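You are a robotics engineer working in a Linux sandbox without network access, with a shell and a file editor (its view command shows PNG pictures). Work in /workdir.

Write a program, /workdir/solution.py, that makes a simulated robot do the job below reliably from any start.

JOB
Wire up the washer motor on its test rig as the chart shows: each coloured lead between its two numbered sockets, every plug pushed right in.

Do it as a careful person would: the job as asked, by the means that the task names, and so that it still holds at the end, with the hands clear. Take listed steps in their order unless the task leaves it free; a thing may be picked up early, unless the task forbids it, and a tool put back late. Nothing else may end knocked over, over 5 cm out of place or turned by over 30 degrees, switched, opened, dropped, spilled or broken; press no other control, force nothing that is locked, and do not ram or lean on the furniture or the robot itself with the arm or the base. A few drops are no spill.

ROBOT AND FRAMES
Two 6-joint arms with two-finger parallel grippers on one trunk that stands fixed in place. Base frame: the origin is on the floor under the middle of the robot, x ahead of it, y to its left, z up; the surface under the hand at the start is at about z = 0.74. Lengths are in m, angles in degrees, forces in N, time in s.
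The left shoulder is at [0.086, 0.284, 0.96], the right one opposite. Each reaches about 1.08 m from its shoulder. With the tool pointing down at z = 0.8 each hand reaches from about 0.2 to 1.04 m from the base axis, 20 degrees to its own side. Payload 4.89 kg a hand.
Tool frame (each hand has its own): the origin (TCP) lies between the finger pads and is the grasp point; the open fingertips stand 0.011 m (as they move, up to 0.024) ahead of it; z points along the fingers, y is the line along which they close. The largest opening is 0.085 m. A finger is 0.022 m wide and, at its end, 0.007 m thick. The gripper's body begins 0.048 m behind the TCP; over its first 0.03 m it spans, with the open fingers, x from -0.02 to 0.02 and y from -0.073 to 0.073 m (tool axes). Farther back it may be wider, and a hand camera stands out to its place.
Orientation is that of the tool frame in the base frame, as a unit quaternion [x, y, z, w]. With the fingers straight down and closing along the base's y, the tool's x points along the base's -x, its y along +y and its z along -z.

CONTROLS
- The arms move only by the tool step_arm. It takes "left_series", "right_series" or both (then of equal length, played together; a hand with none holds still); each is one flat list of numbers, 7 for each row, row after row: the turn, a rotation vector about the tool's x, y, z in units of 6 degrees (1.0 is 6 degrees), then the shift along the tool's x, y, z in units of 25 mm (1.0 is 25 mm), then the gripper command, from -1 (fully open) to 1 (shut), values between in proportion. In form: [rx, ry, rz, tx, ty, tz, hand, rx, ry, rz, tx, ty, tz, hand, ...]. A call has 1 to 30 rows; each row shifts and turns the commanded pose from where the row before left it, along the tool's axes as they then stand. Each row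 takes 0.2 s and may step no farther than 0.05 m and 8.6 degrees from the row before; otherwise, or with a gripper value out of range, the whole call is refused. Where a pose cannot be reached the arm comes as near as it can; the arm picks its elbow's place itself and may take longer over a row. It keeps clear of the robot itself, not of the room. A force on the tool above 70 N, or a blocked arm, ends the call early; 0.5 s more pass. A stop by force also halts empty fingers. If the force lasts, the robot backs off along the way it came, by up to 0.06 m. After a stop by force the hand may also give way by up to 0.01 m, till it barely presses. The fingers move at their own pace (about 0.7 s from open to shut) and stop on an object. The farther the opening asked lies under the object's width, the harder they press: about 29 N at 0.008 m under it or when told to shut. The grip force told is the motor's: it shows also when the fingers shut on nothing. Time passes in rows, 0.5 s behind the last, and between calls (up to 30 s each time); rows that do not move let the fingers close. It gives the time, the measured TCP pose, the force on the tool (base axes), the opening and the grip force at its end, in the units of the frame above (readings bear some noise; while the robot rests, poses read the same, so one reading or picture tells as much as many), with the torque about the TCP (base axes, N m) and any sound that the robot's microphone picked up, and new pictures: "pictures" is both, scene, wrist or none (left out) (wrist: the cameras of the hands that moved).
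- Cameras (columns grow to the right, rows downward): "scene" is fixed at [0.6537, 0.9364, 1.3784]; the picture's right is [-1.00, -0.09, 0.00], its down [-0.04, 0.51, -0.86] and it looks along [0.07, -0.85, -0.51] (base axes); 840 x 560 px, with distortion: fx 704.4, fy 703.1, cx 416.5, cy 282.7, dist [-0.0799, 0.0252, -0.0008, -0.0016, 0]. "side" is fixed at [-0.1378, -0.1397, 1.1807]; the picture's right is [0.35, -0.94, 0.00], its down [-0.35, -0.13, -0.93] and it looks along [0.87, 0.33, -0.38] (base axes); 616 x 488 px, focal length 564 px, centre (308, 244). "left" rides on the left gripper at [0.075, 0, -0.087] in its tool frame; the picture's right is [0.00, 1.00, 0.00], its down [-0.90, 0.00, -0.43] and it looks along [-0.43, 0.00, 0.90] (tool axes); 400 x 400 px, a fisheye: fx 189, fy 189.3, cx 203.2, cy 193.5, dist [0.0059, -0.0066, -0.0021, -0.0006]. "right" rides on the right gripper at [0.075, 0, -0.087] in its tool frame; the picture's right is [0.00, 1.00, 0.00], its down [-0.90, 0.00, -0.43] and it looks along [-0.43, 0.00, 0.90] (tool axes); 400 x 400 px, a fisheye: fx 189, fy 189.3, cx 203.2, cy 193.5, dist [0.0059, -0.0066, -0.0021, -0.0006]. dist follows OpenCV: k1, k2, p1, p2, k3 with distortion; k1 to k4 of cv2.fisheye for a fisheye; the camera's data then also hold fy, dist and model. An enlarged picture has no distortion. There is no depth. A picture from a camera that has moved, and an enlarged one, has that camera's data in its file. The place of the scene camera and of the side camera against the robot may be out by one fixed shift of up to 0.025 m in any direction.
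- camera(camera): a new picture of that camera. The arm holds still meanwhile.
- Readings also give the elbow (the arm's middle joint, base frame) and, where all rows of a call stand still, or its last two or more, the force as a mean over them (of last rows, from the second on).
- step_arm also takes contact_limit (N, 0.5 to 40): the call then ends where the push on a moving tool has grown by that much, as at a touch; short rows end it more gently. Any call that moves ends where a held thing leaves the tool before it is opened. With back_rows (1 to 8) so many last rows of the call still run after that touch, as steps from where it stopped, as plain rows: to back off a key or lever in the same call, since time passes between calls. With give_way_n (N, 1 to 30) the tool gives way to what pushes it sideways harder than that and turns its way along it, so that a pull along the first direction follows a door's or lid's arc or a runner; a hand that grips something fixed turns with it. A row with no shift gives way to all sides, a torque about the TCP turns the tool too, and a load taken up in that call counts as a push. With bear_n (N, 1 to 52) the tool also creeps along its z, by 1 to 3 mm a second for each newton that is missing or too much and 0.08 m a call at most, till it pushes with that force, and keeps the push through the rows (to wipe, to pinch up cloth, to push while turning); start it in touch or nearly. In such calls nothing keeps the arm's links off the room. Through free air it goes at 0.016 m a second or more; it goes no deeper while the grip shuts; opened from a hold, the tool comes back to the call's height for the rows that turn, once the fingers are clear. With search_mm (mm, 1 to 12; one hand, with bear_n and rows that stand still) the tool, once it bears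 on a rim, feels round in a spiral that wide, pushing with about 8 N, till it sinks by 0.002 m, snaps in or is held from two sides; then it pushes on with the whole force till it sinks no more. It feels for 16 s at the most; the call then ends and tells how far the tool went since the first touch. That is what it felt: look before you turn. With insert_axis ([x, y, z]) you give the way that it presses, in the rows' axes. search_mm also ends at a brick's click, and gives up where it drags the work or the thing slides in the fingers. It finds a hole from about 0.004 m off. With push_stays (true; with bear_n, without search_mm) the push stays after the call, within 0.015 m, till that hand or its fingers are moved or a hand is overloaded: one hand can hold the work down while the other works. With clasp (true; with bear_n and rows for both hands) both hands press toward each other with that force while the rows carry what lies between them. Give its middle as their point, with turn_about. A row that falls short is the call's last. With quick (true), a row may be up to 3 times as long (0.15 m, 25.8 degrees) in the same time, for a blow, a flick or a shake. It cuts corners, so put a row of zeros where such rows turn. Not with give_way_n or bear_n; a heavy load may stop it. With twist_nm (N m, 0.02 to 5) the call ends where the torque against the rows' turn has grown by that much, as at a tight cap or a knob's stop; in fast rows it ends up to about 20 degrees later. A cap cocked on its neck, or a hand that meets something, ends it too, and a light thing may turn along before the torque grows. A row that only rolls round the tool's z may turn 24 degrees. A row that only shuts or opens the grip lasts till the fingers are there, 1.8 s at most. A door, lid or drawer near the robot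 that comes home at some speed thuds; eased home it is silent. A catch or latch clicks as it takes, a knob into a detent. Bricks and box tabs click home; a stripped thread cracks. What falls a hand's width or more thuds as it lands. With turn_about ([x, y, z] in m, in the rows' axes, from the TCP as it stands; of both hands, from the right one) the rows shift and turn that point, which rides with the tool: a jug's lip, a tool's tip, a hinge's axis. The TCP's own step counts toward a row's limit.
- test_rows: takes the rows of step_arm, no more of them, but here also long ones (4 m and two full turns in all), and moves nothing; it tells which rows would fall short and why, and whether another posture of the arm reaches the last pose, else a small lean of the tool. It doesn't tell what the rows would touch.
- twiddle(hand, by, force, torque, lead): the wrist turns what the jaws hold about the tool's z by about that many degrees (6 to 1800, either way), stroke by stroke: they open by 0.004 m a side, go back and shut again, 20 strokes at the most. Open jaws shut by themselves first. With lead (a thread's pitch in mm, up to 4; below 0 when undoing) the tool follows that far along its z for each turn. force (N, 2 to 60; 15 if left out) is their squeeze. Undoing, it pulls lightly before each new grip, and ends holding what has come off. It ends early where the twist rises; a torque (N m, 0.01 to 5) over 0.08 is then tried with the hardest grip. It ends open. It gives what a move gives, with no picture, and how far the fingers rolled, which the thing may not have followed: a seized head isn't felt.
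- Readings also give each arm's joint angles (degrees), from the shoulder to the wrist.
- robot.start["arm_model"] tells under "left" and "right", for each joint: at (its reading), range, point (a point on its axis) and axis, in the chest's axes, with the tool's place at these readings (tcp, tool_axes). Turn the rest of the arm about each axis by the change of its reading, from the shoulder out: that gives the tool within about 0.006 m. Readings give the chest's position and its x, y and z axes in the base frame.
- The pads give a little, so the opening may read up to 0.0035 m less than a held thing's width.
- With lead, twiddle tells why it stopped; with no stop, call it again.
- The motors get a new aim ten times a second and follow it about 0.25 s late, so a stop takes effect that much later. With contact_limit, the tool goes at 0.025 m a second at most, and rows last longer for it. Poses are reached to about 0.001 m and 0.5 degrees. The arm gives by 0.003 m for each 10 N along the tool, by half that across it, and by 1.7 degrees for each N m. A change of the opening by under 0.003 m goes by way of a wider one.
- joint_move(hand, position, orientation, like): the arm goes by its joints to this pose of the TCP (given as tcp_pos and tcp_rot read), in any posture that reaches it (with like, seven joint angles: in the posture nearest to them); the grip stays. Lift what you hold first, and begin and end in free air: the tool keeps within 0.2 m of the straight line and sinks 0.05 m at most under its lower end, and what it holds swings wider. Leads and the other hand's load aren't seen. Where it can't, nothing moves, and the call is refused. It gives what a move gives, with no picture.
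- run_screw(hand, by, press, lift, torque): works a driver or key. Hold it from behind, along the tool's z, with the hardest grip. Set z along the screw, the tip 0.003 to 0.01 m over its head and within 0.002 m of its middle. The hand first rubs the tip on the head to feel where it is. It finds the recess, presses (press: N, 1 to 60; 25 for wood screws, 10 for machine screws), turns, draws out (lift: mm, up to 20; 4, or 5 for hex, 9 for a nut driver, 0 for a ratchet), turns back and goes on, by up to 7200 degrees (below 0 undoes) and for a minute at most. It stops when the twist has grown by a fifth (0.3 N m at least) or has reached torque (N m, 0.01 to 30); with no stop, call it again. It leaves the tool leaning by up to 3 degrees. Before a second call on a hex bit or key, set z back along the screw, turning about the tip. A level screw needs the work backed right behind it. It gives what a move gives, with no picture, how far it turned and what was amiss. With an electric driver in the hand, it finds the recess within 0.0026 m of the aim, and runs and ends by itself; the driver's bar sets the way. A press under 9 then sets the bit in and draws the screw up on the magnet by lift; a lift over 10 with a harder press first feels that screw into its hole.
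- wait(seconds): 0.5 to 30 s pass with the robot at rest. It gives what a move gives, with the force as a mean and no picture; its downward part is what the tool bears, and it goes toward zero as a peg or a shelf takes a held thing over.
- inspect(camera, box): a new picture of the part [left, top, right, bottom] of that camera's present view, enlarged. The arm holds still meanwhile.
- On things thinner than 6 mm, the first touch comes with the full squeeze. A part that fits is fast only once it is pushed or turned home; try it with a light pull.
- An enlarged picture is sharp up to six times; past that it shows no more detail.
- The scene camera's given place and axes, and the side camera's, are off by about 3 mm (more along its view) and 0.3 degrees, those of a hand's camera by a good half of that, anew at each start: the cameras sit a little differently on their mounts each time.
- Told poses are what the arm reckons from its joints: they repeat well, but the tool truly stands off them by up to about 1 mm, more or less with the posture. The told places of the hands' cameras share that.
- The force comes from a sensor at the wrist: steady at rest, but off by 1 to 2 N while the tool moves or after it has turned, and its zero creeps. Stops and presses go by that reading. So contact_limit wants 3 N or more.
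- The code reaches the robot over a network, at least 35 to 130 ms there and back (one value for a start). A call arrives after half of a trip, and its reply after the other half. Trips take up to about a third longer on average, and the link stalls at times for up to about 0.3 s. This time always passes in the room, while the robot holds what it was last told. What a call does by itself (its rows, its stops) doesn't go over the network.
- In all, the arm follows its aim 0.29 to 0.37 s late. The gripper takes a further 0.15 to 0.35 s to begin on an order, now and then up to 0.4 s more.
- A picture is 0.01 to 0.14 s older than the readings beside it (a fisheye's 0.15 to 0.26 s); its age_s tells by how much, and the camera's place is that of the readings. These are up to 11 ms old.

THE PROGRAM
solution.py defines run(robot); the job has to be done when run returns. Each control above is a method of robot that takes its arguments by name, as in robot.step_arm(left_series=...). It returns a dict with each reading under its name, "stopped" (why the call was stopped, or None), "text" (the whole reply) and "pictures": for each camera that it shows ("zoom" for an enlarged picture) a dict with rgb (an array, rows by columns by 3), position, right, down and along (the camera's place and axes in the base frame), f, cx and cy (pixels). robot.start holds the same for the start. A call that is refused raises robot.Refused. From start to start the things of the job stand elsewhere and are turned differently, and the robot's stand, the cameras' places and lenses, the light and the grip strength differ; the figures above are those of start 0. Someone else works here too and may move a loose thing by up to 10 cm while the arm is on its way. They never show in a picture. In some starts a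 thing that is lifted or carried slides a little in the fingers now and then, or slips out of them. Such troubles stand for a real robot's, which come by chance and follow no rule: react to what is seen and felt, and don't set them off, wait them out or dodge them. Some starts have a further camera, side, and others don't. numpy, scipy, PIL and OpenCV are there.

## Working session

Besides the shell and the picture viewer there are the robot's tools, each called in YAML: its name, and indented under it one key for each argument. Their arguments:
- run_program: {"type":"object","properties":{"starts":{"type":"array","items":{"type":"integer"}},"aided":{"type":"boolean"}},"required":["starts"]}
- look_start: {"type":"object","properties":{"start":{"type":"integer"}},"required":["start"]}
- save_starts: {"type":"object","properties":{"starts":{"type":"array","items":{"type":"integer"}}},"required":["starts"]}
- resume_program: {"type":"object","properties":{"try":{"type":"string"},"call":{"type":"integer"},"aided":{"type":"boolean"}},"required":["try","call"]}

Start 0 reads:
time: 0.0
left_tcp_pos: [0.5745, 0.3803, 1.0436]
left_tcp_rot: [0.001, 1.0, 0.0, 0.001]
left_wrist_force: [0.0, 0.0, 0.0]
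left_torque: [0.0, 0.0, 0.0]
left_width: 0.0851
left_grasp_force: 0.0
left_joint angles: [-10.6, 2.6, 0.0, 102.1, 104.7, 90.0, -10.7]
left_elbow: [0.0799, 0.4168, 1.3852]
right_tcp_pos: [0.5517, -0.0974, 1.0571]
right_tcp_rot: [0.0, 1.0, 0.001, 0.0]
right_wrist_force: [0.0, 0.0, 0.0]
right_torque: [0.0, 0.0, 0.0]
right_width: 0.0851
right_grasp_force: 0.0
right_joint angles: [20.1, 12.0, 0.0, 89.3, 101.3, 90.0, 20.0]
right_elbow: [0.1399, -0.3829, 1.3761]
chest position: [-0.0001, 0.0, 0.96]
chest axes: [[1.0, 0.0, 0.0], [0.0, 1.0, 0.0], [0.0, 0.0, 1.0]]
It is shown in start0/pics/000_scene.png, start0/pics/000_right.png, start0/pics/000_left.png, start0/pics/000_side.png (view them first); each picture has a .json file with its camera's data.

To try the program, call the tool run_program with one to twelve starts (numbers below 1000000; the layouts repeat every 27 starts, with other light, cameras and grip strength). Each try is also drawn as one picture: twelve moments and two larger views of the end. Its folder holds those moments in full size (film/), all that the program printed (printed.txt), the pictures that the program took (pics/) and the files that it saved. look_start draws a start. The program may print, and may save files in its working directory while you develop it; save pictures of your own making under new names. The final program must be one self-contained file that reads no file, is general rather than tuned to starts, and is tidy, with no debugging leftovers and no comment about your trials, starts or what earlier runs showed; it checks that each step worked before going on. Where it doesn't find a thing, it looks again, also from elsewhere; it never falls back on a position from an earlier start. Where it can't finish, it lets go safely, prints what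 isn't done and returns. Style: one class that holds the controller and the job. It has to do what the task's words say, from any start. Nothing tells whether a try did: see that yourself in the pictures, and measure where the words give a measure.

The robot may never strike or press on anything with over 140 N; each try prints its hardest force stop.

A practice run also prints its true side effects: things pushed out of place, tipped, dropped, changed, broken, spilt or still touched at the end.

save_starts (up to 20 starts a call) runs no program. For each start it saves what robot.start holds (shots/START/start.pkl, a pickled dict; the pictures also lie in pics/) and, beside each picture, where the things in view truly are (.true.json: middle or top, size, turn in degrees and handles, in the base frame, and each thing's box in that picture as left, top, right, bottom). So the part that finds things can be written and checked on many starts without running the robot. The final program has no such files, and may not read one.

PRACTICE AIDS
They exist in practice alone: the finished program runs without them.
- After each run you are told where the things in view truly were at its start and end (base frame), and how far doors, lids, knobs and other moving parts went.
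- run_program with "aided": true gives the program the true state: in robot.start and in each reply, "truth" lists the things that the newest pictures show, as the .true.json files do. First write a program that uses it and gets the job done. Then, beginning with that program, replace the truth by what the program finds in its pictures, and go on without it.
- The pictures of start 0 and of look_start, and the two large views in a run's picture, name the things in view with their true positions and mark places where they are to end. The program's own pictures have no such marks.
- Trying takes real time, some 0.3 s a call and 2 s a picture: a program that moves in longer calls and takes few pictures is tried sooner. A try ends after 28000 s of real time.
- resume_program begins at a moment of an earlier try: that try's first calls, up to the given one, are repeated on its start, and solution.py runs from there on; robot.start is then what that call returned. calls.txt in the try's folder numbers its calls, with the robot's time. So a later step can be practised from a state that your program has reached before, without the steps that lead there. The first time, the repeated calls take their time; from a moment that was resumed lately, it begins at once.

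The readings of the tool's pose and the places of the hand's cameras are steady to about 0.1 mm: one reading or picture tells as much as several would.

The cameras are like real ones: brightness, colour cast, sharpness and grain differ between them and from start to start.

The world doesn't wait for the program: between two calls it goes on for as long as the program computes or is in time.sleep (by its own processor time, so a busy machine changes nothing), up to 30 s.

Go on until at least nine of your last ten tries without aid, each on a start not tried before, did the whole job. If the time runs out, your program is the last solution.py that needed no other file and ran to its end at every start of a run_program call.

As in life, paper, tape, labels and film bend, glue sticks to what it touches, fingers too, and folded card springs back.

```bash
cd /workdir; ls -laR . | head -50; cat start0/pics/*.json; nproc; free -g
```

```text
.:
total 16
drwxr-xr-x  4 agent agent 4096 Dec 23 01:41 .
drwxr-xr-x 22 root  root  4096 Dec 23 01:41 ..
drwxr-xr-x  2 agent agent 4096 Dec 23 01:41 pics
drwxr-xr-x  3 agent agent 4096 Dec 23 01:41 start0

./pics:
total 8
drwxr-xr-x 2 agent agent 4096 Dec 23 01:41 .
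drwxr-xr-x 4 agent agent 4096 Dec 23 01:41 ..

./start0:
total 12
drwxr-xr-x 3 agent agent 4096 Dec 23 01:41 .
drwxr-xr-x 4 agent agent 4096 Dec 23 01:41 ..
drwxr-xr-x 2 agent agent 4096 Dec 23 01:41 pics

./start0/pics:
total 1652
drwxr-xr-x 2 agent agent   4096 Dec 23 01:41 .
drwxr-xr-x 3 agent agent   4096 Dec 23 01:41 ..
-rw-r--r-- 1 agent agent    274 Jan  1  1970 000_left.json
-rw-r--r-- 1 agent agent 226097 Jan  1  1970 000_left.png
-rw-r--r-- 1 agent agent    272 Jan  1  1970 000_right.json
-rw-r--r-- 1 agent agent 224583 Jan  1  1970 000_right.png
-rw-r--r-- 1 agent agent    279 Jan  1  1970 000_scene.json
-rw-r--r-- 1 agent agent 674112 Jan  1  1970 000_scene.png
-rw-r--r-- 1 agent agent    200 Jan  1  1970 000_side.json
-rw-r--r-- 1 agent agent 532975 Jan  1  1970 000_side.png
{"position": [0.4985, 0.3804, 1.1307], "right": [0.0015, 1.0, 0.0003], "down": [0.9015, -0.0014, 0.4329], "along": [0.4329, -0.0004, -0.9015], "f": 189.0, "cx": 203.2, "cy": 193.5, "fy": 189.3, "dist": [0.0059, -0.0066, -0.0021, -0.0006], "model": "fisheye", "age_s": 0.217}{"position": [0.4769, -0.0979, 1.1447], "right": [-0.0014, 1.0, 0.0013], "down": [0.9018, 0.0006, 0.432], "along": [0.432, 0.0017, -0.9018], "f": 189.0, "cx": 203.2, "cy": 193.5, "fy": 189.3, "dist": [0.0059, -0.0066, -0.0021, -0.0006], "model": "fisheye", "age_s": 0.216}{"position": [0.6537, 0.9364, 1.3784], "right": [-0.9962, -0.0869, 0.0], "down": [-0.0447, 0.5122, -0.8577], "along": [0.0746, -0.8544, -0.5142], "f": 704.4, "cx": 416.5, "cy": 282.7, "fy": 703.1, "dist": [-0.0799, 0.0252, -0.0008, -0.0016, 0], "model": "radial", "age_s": 0.113}{"position": [-0.1378, -0.1397, 1.1807], "right": [0.3539, -0.9353, 0.0], "down": [-0.3549, -0.1343, -0.9252], "along": [0.8653, 0.3274, -0.3794], "f": 563.9, "cx": 308.0, "cy":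 244.0, "age_s": 0.096}2
               total        used        free      shared  buff/cache   available
Mem:               3           0           3           0           0           3
Swap:              0           0           0
```

View /workdir/start0/pics/000_scene.png

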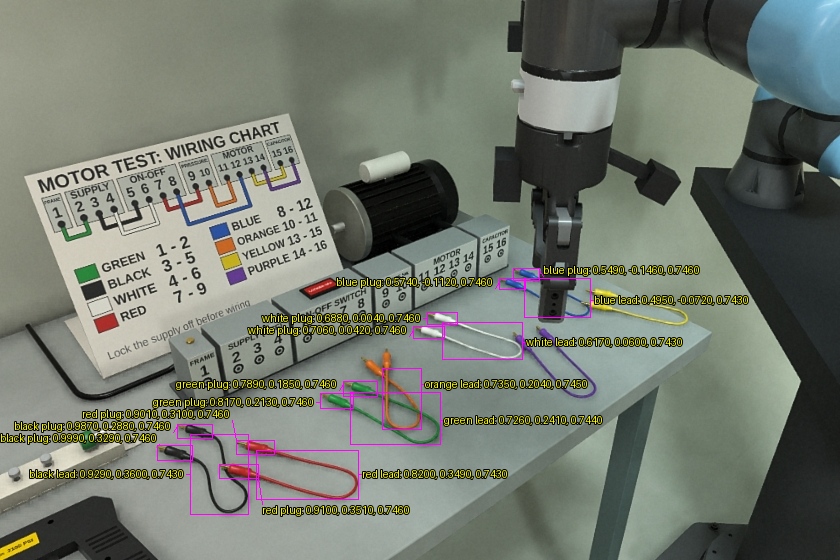

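View /workdir/start0/pics/000_right.png

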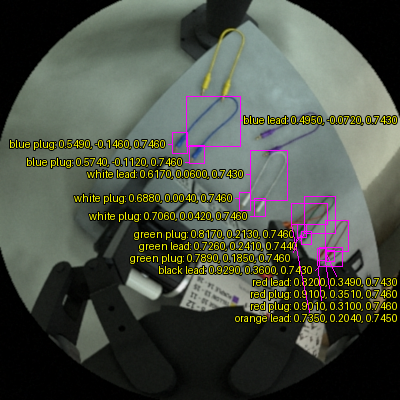

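View /workdir/start0/pics/000_left.png

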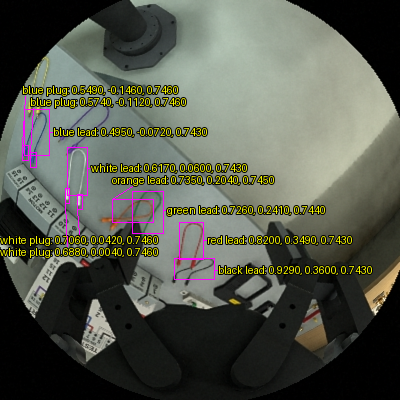

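View /workdir/start0/pics/000_side.png

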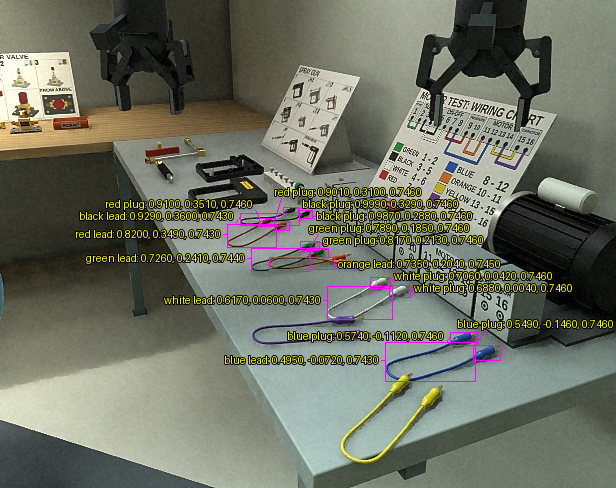

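save_starts:
  starts: [0,1,2,3,4,5,6,7,8,9,10,11,12,13]

```text
shots/0: start.pkl, pics/000_scene.true.json, pics/000_right.true.json, pics/000_left.true.json, pics/000_side.true.json
shots/1: start.pkl, pics/000_scene.true.json, pics/000_right.true.json, pics/000_left.true.json, pics/000_side.true.json
shots/2: start.pkl, pics/000_scene.true.json, pics/000_right.true.json, pics/000_left.true.json, pics/000_side.true.json
shots/3: start.pkl, pics/000_scene.true.json, pics/000_right.true.json, pics/000_left.true.json, pics/000_side.true.json
shots/4: start.pkl, pics/000_scene.true.json, pics/000_right.true.json, pics/000_left.true.json, pics/000_side.true.json
shots/5: start.pkl, pics/000_scene.true.json, pics/000_right.true.json, pics/000_left.true.json, pics/000_side.true.json
shots/6: start.pkl, pics/000_scene.true.json, pics/000_right.true.json, pics/000_left.true.json, pics/000_side.true.json
shots/7: start.pkl, pics/000_scene.true.json, pics/000_right.true.json, pics/000_left.true.json, pics/000_side.true.json
shots/8: start.pkl, pics/000_scene.true.json, pics/000_right.true.json, pics/000_left.true.json, pics/000_side.true.json
shots/9: start.pkl, pics/000_scene.true.json, pics/000_right.true.json, pics/000_left.true.json, pics/000_side.true.json
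shots/10: start.pkl, pics/000_scene.true.json, pics/000_right.true.json, pics/000_left.true.json, pics/000_side.true.json
shots/11: start.pkl, pics/000_scene.true.json, pics/000_right.true.json, pics/000_left.true.json, pics/000_side.true.json
shots/12: start.pkl, pics/000_scene.true.json, pics/000_right.true.json, pics/000_left.true.json, pics/000_side.true.json
shots/13: start.pkl, pics/000_scene.true.json, pics/000_right.true.json, pics/000_left.true.json, pics/000_side.true.json
```

save_starts:
  starts: [14,15,16,17,18,19,20,21,22,23,24,25,26]

```text
shots/14: start.pkl, pics/000_scene.true.json, pics/000_right.true.json, pics/000_left.true.json, pics/000_side.true.json
shots/15: start.pkl, pics/000_scene.true.json, pics/000_right.true.json, pics/000_left.true.json, pics/000_side.true.json
shots/16: start.pkl, pics/000_scene.true.json, pics/000_right.true.json, pics/000_left.true.json, pics/000_side.true.json
shots/17: start.pkl, pics/000_scene.true.json, pics/000_right.true.json, pics/000_left.true.json, pics/000_side.true.json
shots/18: start.pkl, pics/000_scene.true.json, pics/000_right.true.json, pics/000_left.true.json, pics/000_side.true.json
shots/19: start.pkl, pics/000_scene.true.json, pics/000_right.true.json, pics/000_left.true.json, pics/000_side.true.json
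shots/20: start.pkl, pics/000_scene.true.json, pics/000_right.true.json, pics/000_left.true.json, pics/000_side.true.json
shots/21: start.pkl, pics/000_scene.true.json, pics/000_right.true.json, pics/000_left.true.json, pics/000_side.true.json
shots/22: start.pkl, pics/000_scene.true.json, pics/000_right.true.json, pics/000_left.true.json, pics/000_side.true.json
shots/23: start.pkl, pics/000_scene.true.json, pics/000_right.true.json, pics/000_left.true.json, pics/000_side.true.json
shots/24: start.pkl, pics/000_scene.true.json, pics/000_right.true.json, pics/000_left.true.json, pics/000_side.true.json
shots/25: start.pkl, pics/000_scene.true.json, pics/000_right.true.json, pics/000_left.true.json, pics/000_side.true.json
shots/26: start.pkl, pics/000_scene.true.json, pics/000_right.true.json, pics/000_left.true.json, pics/000_side.true.json
```

```bash
cd /workdir; ls shots/0 shots/0/pics; cat shots/0/pics/000_scene.true.json; echo; python3 -c "
import pickle
d=pickle.load(open('shots/0/start.pkl','rb'))
for k,v in d.items():
    if k=='pictures':
        for c,p in v.items(): print(c,{a:(b if a!='rgb' else b.shape) for a,b in p.items()})
    else: print(k,v)
"; python3 --version; pip list 2>/dev/null; which gcc g++ cc clang
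```

```text
shots/0:
pics
start.pkl

shots/0/pics:
000_left.json
000_left.png
000_left.true.json
000_right.json
000_right.png
000_right.true.json
000_scene.json
000_scene.png
000_scene.true.json
000_side.json
000_side.png
000_side.true.json
{"time_s": 0.0, "things": [{"name": "green lead", "centre": [0.726, 0.241, 0.744], "corners": [[0.677, 0.251, 0.745], [0.768, 0.195, 0.746], [0.796, 0.224, 0.746], [0.691, 0.279, 0.742]], "top_z": 0.746, "box": [350, 392, 440, 444]}, {"name": "green plug", "centre": [0.817, 0.213, 0.746], "size": [0.011, 0.011, 0.051], "yaw": -116.0, "tilt": 90, "foot_top_z": [0.74, 0.751], "box": [320, 393, 353, 408]}, {"name": "green plug", "centre": [0.789, 0.185, 0.746], "size": [0.011, 0.011, 0.051], "yaw": -114.0, "tilt": 90, "foot_top_z": [0.74, 0.751], "box": [343, 381, 377, 396]}, {"name": "black lead", "centre": [0.929, 0.36, 0.743], "corners": [[0.965, 0.295, 0.746], [0.976, 0.335, 0.746], [0.906, 0.41, 0.742], [0.889, 0.394, 0.742]], "top_z": 0.746, "box": [190, 434, 248, 514]}, {"name": "black plug", "centre": [0.999, 0.329, 0.746], "size": [0.011, 0.011, 0.051], "yaw": -106.0, "tilt": 90, "foot_top_z": [0.74, 0.751], "box": [157, 445, 192, 460]}, {"name": "black plug", "centre": [0.987, 0.288, 0.746], "size": [0.011, 0.011, 0.051], "yaw": -106.0, "tilt": 90, "foot_top_z": [0.74, 0.751], "box": [177, 424, 212, 438]}, {"name": "white lead", "centre": [0.617, 0.06, 0.743], "corners": [[0.567, 0.064, 0.742], [0.667, 0.014, 0.746], [0.684, 0.052, 0.746], [0.577, 0.094, 0.742]], "top_z": 0.746, "box": [442, 322, 522, 359]}, {"name": "white plug", "centre": [0.706, 0.042, 0.746], "size": [0.011, 0.011, 0.051], "yaw": -115.0, "tilt": 90, "foot_top_z": [0.74, 0.751], "box": [413, 326, 444, 338]}, {"name": "white plug", "centre": [0.688, 0.004, 0.746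], "size": [0.011, 0.011, 0.051], "yaw": -115.0, "tilt": 90, "foot_top_z": [0.74, 0.751], "box": [427, 312, 457, 324]}, {"name": "red lead", "centre": [0.82, 0.349, 0.743], "corners": [[0.771, 0.343, 0.742], [0.878, 0.315, 0.746], [0.887, 0.356, 0.746], [0.777, 0.376, 0.742]], "top_z": 0.746, "box": [256, 450, 358, 499]}, {"name": "red plug", "centre": [0.91, 0.351, 0.746], "size": [0.011, 0.011, 0.051], "yaw": -103.0, "tilt": 90, "foot_top_z": [0.74, 0.752], "box": [219, 464, 258, 478]}, {"name": "red plug", "centre": [0.901, 0.31, 0.746], "size": [0.011, 0.011, 0.051], "yaw": -102.0, "tilt": 90, "foot_top_z": [0.74, 0.751], "box": [236, 440, 274, 454]}, {"name": "blue lead", "centre": [0.495, -0.072, 0.743], "corners": [[0.45, -0.049, 0.742], [0.53, -0.132, 0.746], [0.555, -0.098, 0.746], [0.471, -0.025, 0.742]], "top_z": 0.746, "box": [524, 278, 590, 317]}, {"name": "blue plug", "centre": [0.574, -0.112, 0.746], "size": [0.011, 0.011, 0.051], "yaw": -126.0, "tilt": 90, "foot_top_z": [0.74, 0.751], "box": [499, 278, 525, 289]}, {"name": "blue plug", "centre": [0.549, -0.146, 0.746], "size": [0.011, 0.011, 0.051], "yaw": -126.0, "tilt": 90, "foot_top_z": [0.74, 0.751], "box": [513, 268, 539, 280]}, {"name": "orange lead", "centre": [0.735, 0.204, 0.745], "corners": [[0.757, 0.141, 0.746], [0.757, 0.141, 0.746], [0.735, 0.253, 0.743], [0.705, 0.246, 0.742]], "top_z": 0.749, "box": [382, 368, 421, 429]}]}
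stopped None
text time: 0.0
left_tcp_pos: [0.5745, 0.3803, 1.0436]
left_tcp_rot: [0.001, 1.0, 0.0, 0.001]
left_wrist_force: [0.0, 0.0, 0.0]
left_torque: [0.0, 0.0, 0.0]
left_width: 0.0851
left_grasp_force: 0.0
left_joint angles: [-10.6, 2.6, 0.0, 102.1, 104.7, 90.0, -10.7]
left_elbow: [0.0799, 0.4168, 1.3852]
right_tcp_pos: [0.5517, -0.0974, 1.0571]
right_tcp_rot: [0.0, 1.0, 0.001, 0.0]
right_wrist_force: [0.0, 0.0, 0.0]
right_torque: [0.0, 0.0, 0.0]
right_width: 0.0851
right_grasp_force: 0.0
right_joint angles: [20.1, 12.0, 0.0, 89.3, 101.3, 90.0, 20.0]
right_elbow: [0.1399, -0.3829, 1.3761]
chest position: [-0.0001, 0.0, 0.96]
chest axes: [[1.0, 0.0, 0.0], [0.0, 1.0, 0.0], [0.0, 0.0, 1.0]]
time 0.0
left_tcp_pos [0.5745, 0.3803, 1.0436]
left_tcp_rot [0.001, 1.0, 0.0, 0.001]
left_wrist_force [0.0, 0.0, 0.0]
left_torque [0.0, 0.0, 0.0]
left_width 0.0851
left_grasp_force 0.0
left_joint angles [-10.6, 2.6, 0.0, 102.1, 104.7, 90.0, -10.7]
left_elbow [0.0799, 0.4168, 1.3852]
right_tcp_pos [0.5517, -0.0974, 1.0571]
right_tcp_rot [0.0, 1.0, 0.001, 0.0]
right_wrist_force [0.0, 0.0, 0.0]
right_torque [0.0, 0.0, 0.0]
right_width 0.0851
right_grasp_force 0.0
right_joint angles [20.1, 12.0, 0.0, 89.3, 101.3, 90.0, 20.0]
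right_elbow [0.1399, -0.3829, 1.3761]
chest position [-0.0001, 0.0, 0.96]
chest axes [[1.0, 0.0, 0.0], [0.0, 1.0, 0.0], [0.0, 0.0, 1.0]]
scene {'position': array([0.6537, 0.9364, 1.3784]), 'right': array([-0.9962, -0.0869,  0.    ]), 'down': array([-0.0447,  0.5122, -0.8577]), 'along': array([ 0.0746, -0.8544, -0.5142]), 'f': 704.4, 'cx': 416.5, 'cy': 282.7, 'fy': 703.1, 'dist': array([-0.0799,  0.0252, -0.0008, -0.0016,  0.    ]), 'model': 'radial', 'age_s': 0.113, 'rgb': (560, 840, 3)}
right {'position': array([ 0.4769, -0.0979,  1.1447]), 'right': array([-0.0014,  1.    ,  0.0013]), 'down': array([9.018e-01, 6.000e-04, 4.320e-01]), 'along': array([ 0.432 ,  0.0017, -0.9018]), 'f': 189.0, 'cx': 203.2, 'cy': 193.5, 'fy': 189.3, 'dist': array([ 0.0059, -0.0066, -0.0021, -0.0006]), 'model': 'fisheye', 'age_s': 0.216, 'rgb': (400, 400, 3)}
left {'position': array([0.4985, 0.3804, 1.1307]), 'right': array([1.5e-03, 1.0e+00, 3.0e-04]), 'down': array([ 0.9015, -0.0014,  0.4329]), 'along': array([ 4.329e-01, -4.000e-04, -9.015e-01]), 'f': 189.0, 'cx': 203.2, 'cy': 193.5, 'fy': 189.3, 'dist': array([ 0.0059, -0.0066, -0.0021, -0.0006]), 'model': 'fisheye', 'age_s': 0.217, 'rgb': (400, 400, 3)}
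side {'position': array([-0.1378, -0.1397,  1.1807]), 'right': array([ 0.3539, -0.9353,  0.    ]), 'down': array([-0.3549, -0.1343, -0.9252]), 'along': array([ 0.8653,  0.3274, -0.3794]), 'f': 563.9, 'cx': 308.0, 'cy': 244.0, 'age_s': 0.096, 'rgb': (488, 616, 3)}
arm_model {'left': {'at': [-10.62, 2.57, 0.0, 102.07, 104.7, 89.99, -10.74], 'range': [[-170.0, 170.0], [-95.0, 112.0], [0.0, 0.0], [2.0, 164.0], [-66.0, 273.0], [-170.0, 170.0], [-175.0, 175.0]], 'point': [[0.06, 0.42, 0.0], [0.0854, 0.2844, 0.0], [0.0854, 0.2844, 0.0], [0.08, 0.4166, 0.4246], [0.4528, 0.4865, 0.3256], [0.4762, 0.3617, 0.3256], [0.5746, 0.3802, 0.2257]], 'axis': [[0.0, 0.0, -1.0], [-0.1844, 0.9829, 0.0], [0.0, 0.0, 0.0], [-0.1844, 0.9829, 0.0], [0.1844, -0.9829, 0.0], [0.9829, 0.1844, 0.0012], [-0.0012, -0.0001, 1.0]], 'slides': [False, False, False, False, False, False, False], 'tcp': [0.5748, 0.3802, 0.0836], 'tool_axes': [[-1.0, 0.002, -0.0012], [0.002, 1.0, 0.0001], [0.0012, 0.0001, -1.0]]}, 'right': {'at': [20.08, 11.96, 0.0, 89.34, 101.34, 89.96, 20.04], 'range': [[-170.0, 170.0], [-95.0, 112.0], [0.0, 0.0], [2.0, 164.0], [-66.0, 273.0], [-170.0, 170.0], [-175.0, 175.0]], 'point': [[0.06, -0.42, 0.0], [0.0126, -0.2904, 0.0], [0.0126, -0.2904, 0.0], [0.1403, -0.3832, 0.4158], [0.5014, -0.2512, 0.3389], [0.4578, -0.132, 0.3389], [0.5517, -0.0975, 0.239]], 'axis': [[0.0, 0.0, 1.0], [-0.3433, 0.9392, 0.0], [0.0, 0.0, 0.0], [-0.3433, 0.9392, 0.0], [0.3433, -0.9392, 0.0], [-0.9392, -0.3433, -0.0007], [0.0003, 0.001, -1.0]], 'slides': [False, False, False, False, False, False, False], 'tcp': [0.5518, -0.0974, 0.097], 'tool_axes': [[-1.0, -0.0006, -0.0004], [-0.0006, 1.0, 0.001], [0.0003, 0.001, -1.0]]}}
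Python 3.13.15which: no gcc in (/usr/local/sbin:/usr/local/bin:/usr/sbin:/usr/bin:/sbin:/bin)
which: no g++ in (/usr/local/sbin:/usr/local/bin:/usr/sbin:/usr/bin:/sbin:/bin)
which: no cc in (/usr/local/sbin:/usr/local/bin:/usr/sbin:/usr/bin:/sbin:/bin)
which: no clang in (/usr/local/sbin:/usr/local/bin:/usr/sbin:/usr/bin:/sbin:/bin)
```

```bash
cd /workdir; python3 -c "
import cv2,scipy,numpy,PIL;print(cv2.__version__,scipy.__version__,numpy.__version__,PIL.__version__)
import pkgutil;print([m.name for m in pkgutil.iter_modules() if 'site-packages' in str(m.module_finder)])
"; fc-list | head; mkdir -p v; cat > mont.py <<'E'
import pickle,cv2,numpy as np,sys
for g in range(0,27,4):
    ims=[]
    for s in range(g,g+4):
        if s>26: ims.append(np.zeros_like(ims[0])); continue
        d=pickle.load(open(f'shots/{s}/start.pkl','rb'))
        im=d['pictures']['scene']['rgb'][:,:,::-1].copy()
        print(s,im.shape,list(d['pictures']),d['pictures']['scene']['position'],d['left_tcp_pos'],d['right_tcp_pos'],d['chest position'])
        cv2.putText(im,str(s),(10,30),0,1,(0,0,255),2)
        ims.append(im)
    cv2.imwrite(f'v/m{g}.png',np.vstack([np.hstack(ims[:2]),np.hstack(ims[2:])]))
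E
python3 mont.py
```

```text
4.12.0 1.16.1 2.3.5 12.3.0
['OpenGL', 'PIL', 'absl', 'etils', 'fsspec', 'glfw', 'importlib_resources', 'mujoco', 'numpy', 'scipy', 'typing_extensions', 'zipp']
0 (560, 840, 3) ['scene', 'right', 'left', 'side'] [0.6537 0.9364 1.3784] [0.5745, 0.3803, 1.0436] [0.5517, -0.0974, 1.0571] [-0.0001, 0.0, 0.96]
1 (560, 840, 3) ['scene', 'right', 'left', 'side'] [-0.0903 -0.0805  1.3538] [0.5262, 0.3058, 1.0443] [0.5905, -0.1686, 1.0886] [-0.0001, -0.0001, 0.9599]
2 (560, 840, 3) ['scene', 'right', 'left', 'side'] [0.4811 0.3978 1.8197] [0.521, 0.5119, 1.1086] [0.5546, -0.0826, 1.0508] [0.0, 0.0, 0.96]
3 (560, 840, 3) ['scene', 'right', 'left', 'side'] [ 0.002  -0.1164  1.4359] [0.6467, 0.4574, 1.0902] [0.533, -0.1737, 1.0429] [-0.0, -0.0001, 0.96]
4 (560, 840, 3) ['scene', 'right', 'left', 'side'] [0.0914 0.0572 1.548 ] [0.556, 0.4555, 1.0684] [0.5564, -0.066, 1.0783] [0.0001, -0.0001, 0.9598]
5 (560, 840, 3) ['scene', 'right', 'left', 'side'] [0.5259 0.209  1.8396] [0.6207, 0.4624, 1.1112] [0.5407, -0.1489, 1.022] [-0.0, 0.0, 0.96]
6 (560, 840, 3) ['scene', 'right', 'left', 'side'] [1.0168 0.6744 1.535 ] [0.6443, 0.3986, 1.0716] [0.5494, -0.1115, 1.0362] [-0.0, 0.0001, 0.96]
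7 (560, 840, 3) ['scene', 'right', 'left', 'side'] [0.489  0.415  1.7935] [0.4465, 0.3966, 1.0735] [0.5523, -0.0922, 1.1015] [0.0, -0.0002, 0.9602]
8 (560, 840, 3) ['scene', 'right', 'left', 'side'] [0.8132 0.6705 1.6068] [0.4886, 0.2746, 1.1011] [0.5526, -0.0936, 1.0277] [-0.0001, -0.0001, 0.96]
9 (560, 840, 3) ['scene', 'right', 'left', 'side'] [0.5082 0.1919 1.8461] [0.5251, 0.3354, 1.1058] [0.6072, -0.1467, 1.0426] [-0.0001, 0.0001, 0.96]
10 (560, 840, 3) ['scene', 'right', 'left', 'side'] [-0.1103 -0.1867  1.1867] [0.4485, 0.5006, 1.0439] [0.5536, -0.0867, 1.0533] [-0.0001, -0.0, 0.96]
11 (560, 840, 3) ['scene', 'right', 'left', 'side'] [1.1103 0.8488 1.4228] [0.4848, 0.5053, 1.0581] [0.5604, 0.0106, 1.033] [-0.0, 0.0, 0.9599]
12 (560, 840, 3) ['scene', 'right', 'left', 'side'] [0.5658 0.3433 1.8233] [0.6016, 0.3827, 1.0992] [0.5455, -0.1287, 1.0645] [0.0, -0.0, 0.96]
13 (560, 840, 3) ['scene', 'right', 'left', 'side'] [0.4936 0.2891 1.7677] [0.6259, 0.4295, 1.0399] [0.5484, -0.112, 1.0388] [0.0, 0.0001, 0.9598]
14 (560, 840, 3) ['scene', 'right', 'left', 'side'] [-0.1044  0.0884  1.3978] [0.4562, 0.4418, 1.0707] [0.5559, -0.0731, 1.0736] [0.0001, 0.0002, 0.9602]
15 (560, 840, 3) ['scene', 'right', 'left', 'side'] [0.7505 1.0511 1.0769] [0.5305, 0.3415, 1.0857] [0.5593, -0.0316, 1.0867] [-0.0001, 0.0, 0.96]
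16 (560, 840, 3) ['scene', 'right', 'left', 'side'] [-0.1407 -0.11    1.2418] [0.4511, 0.4451, 1.0581] [0.548, -0.117, 1.1027] [-0.0001, -0.0003, 0.96]
17 (560, 840, 3) ['scene', 'right', 'left', 'side'] [-0.1608 -0.1408  1.1916] [0.5903, 0.4835, 1.0908] [0.5585, -0.0485, 1.0772] [-0.0001, 0.0001, 0.9599]
18 (560, 840, 3) ['scene', 'right', 'left', 'side'] [-0.106  -0.0753  1.2252] [0.6161, 0.4485, 1.1023] [0.5593, -0.0306, 1.0689] [-0.0001, -0.0001, 0.96]
19 (560, 840, 3) ['scene', 'right', 'left', 'side'] [-0.0867 -0.1617  1.2881] [0.6212, 0.4055, 1.0915] [0.5515, -0.0986, 1.074] [-0.0002, 0.0002, 0.9601]
20 (560, 840, 3) ['scene', 'right', 'left', 'side'] [0.6141 0.6035 2.1057] [0.4944, 0.3767, 1.0726] [0.6387, -0.1783, 1.0537] [0.0, -0.0002, 0.9598]
21 (560, 840, 3) ['scene', 'right', 'left', 'side'] [0.2631 0.2122 1.7933] [0.6361, 0.4471, 1.1146] [0.6113, -0.0699, 1.0335] [-0.0, 0.0002, 0.96]
22 (560, 840, 3) ['scene', 'right', 'left', 'side'] [-0.2211 -0.1492  1.1635] [0.485, 0.2823, 1.1261] [0.5524, -0.0962, 1.0256] [-0.0, -0.0001, 0.96]
23 (560, 840, 3) ['scene', 'right', 'left', 'side'] [-0.1409 -0.1195  1.2613] [0.6051, 0.4652, 1.0435] [0.5364, -0.1637, 1.018] [0.0002, 0.0001, 0.9599]
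24 (560, 840, 3) ['scene', 'right', 'left', 'side'] [0.8542 0.7247 1.5861] [0.5343, 0.4163, 1.061] [0.614, -0.1511, 1.0788] [-0.0, 0.0001, 0.9601]
25 (560, 840, 3) ['scene', 'right', 'left', 'side'] [0.4829 0.4263 1.8122] [0.6201, 0.4974, 1.0315] [0.56, 0.0245, 1.0373] [-0.0, 0.0001, 0.9601]
26 (560, 840, 3) ['scene', 'right', 'left', 'side'] [-0.1718 -0.2178  1.2616] [0.5531, 0.4033, 1.0872] [0.555, -0.0822, 1.0743] [0.0, 0.0, 0.96]bash: fc-list: command not found
```

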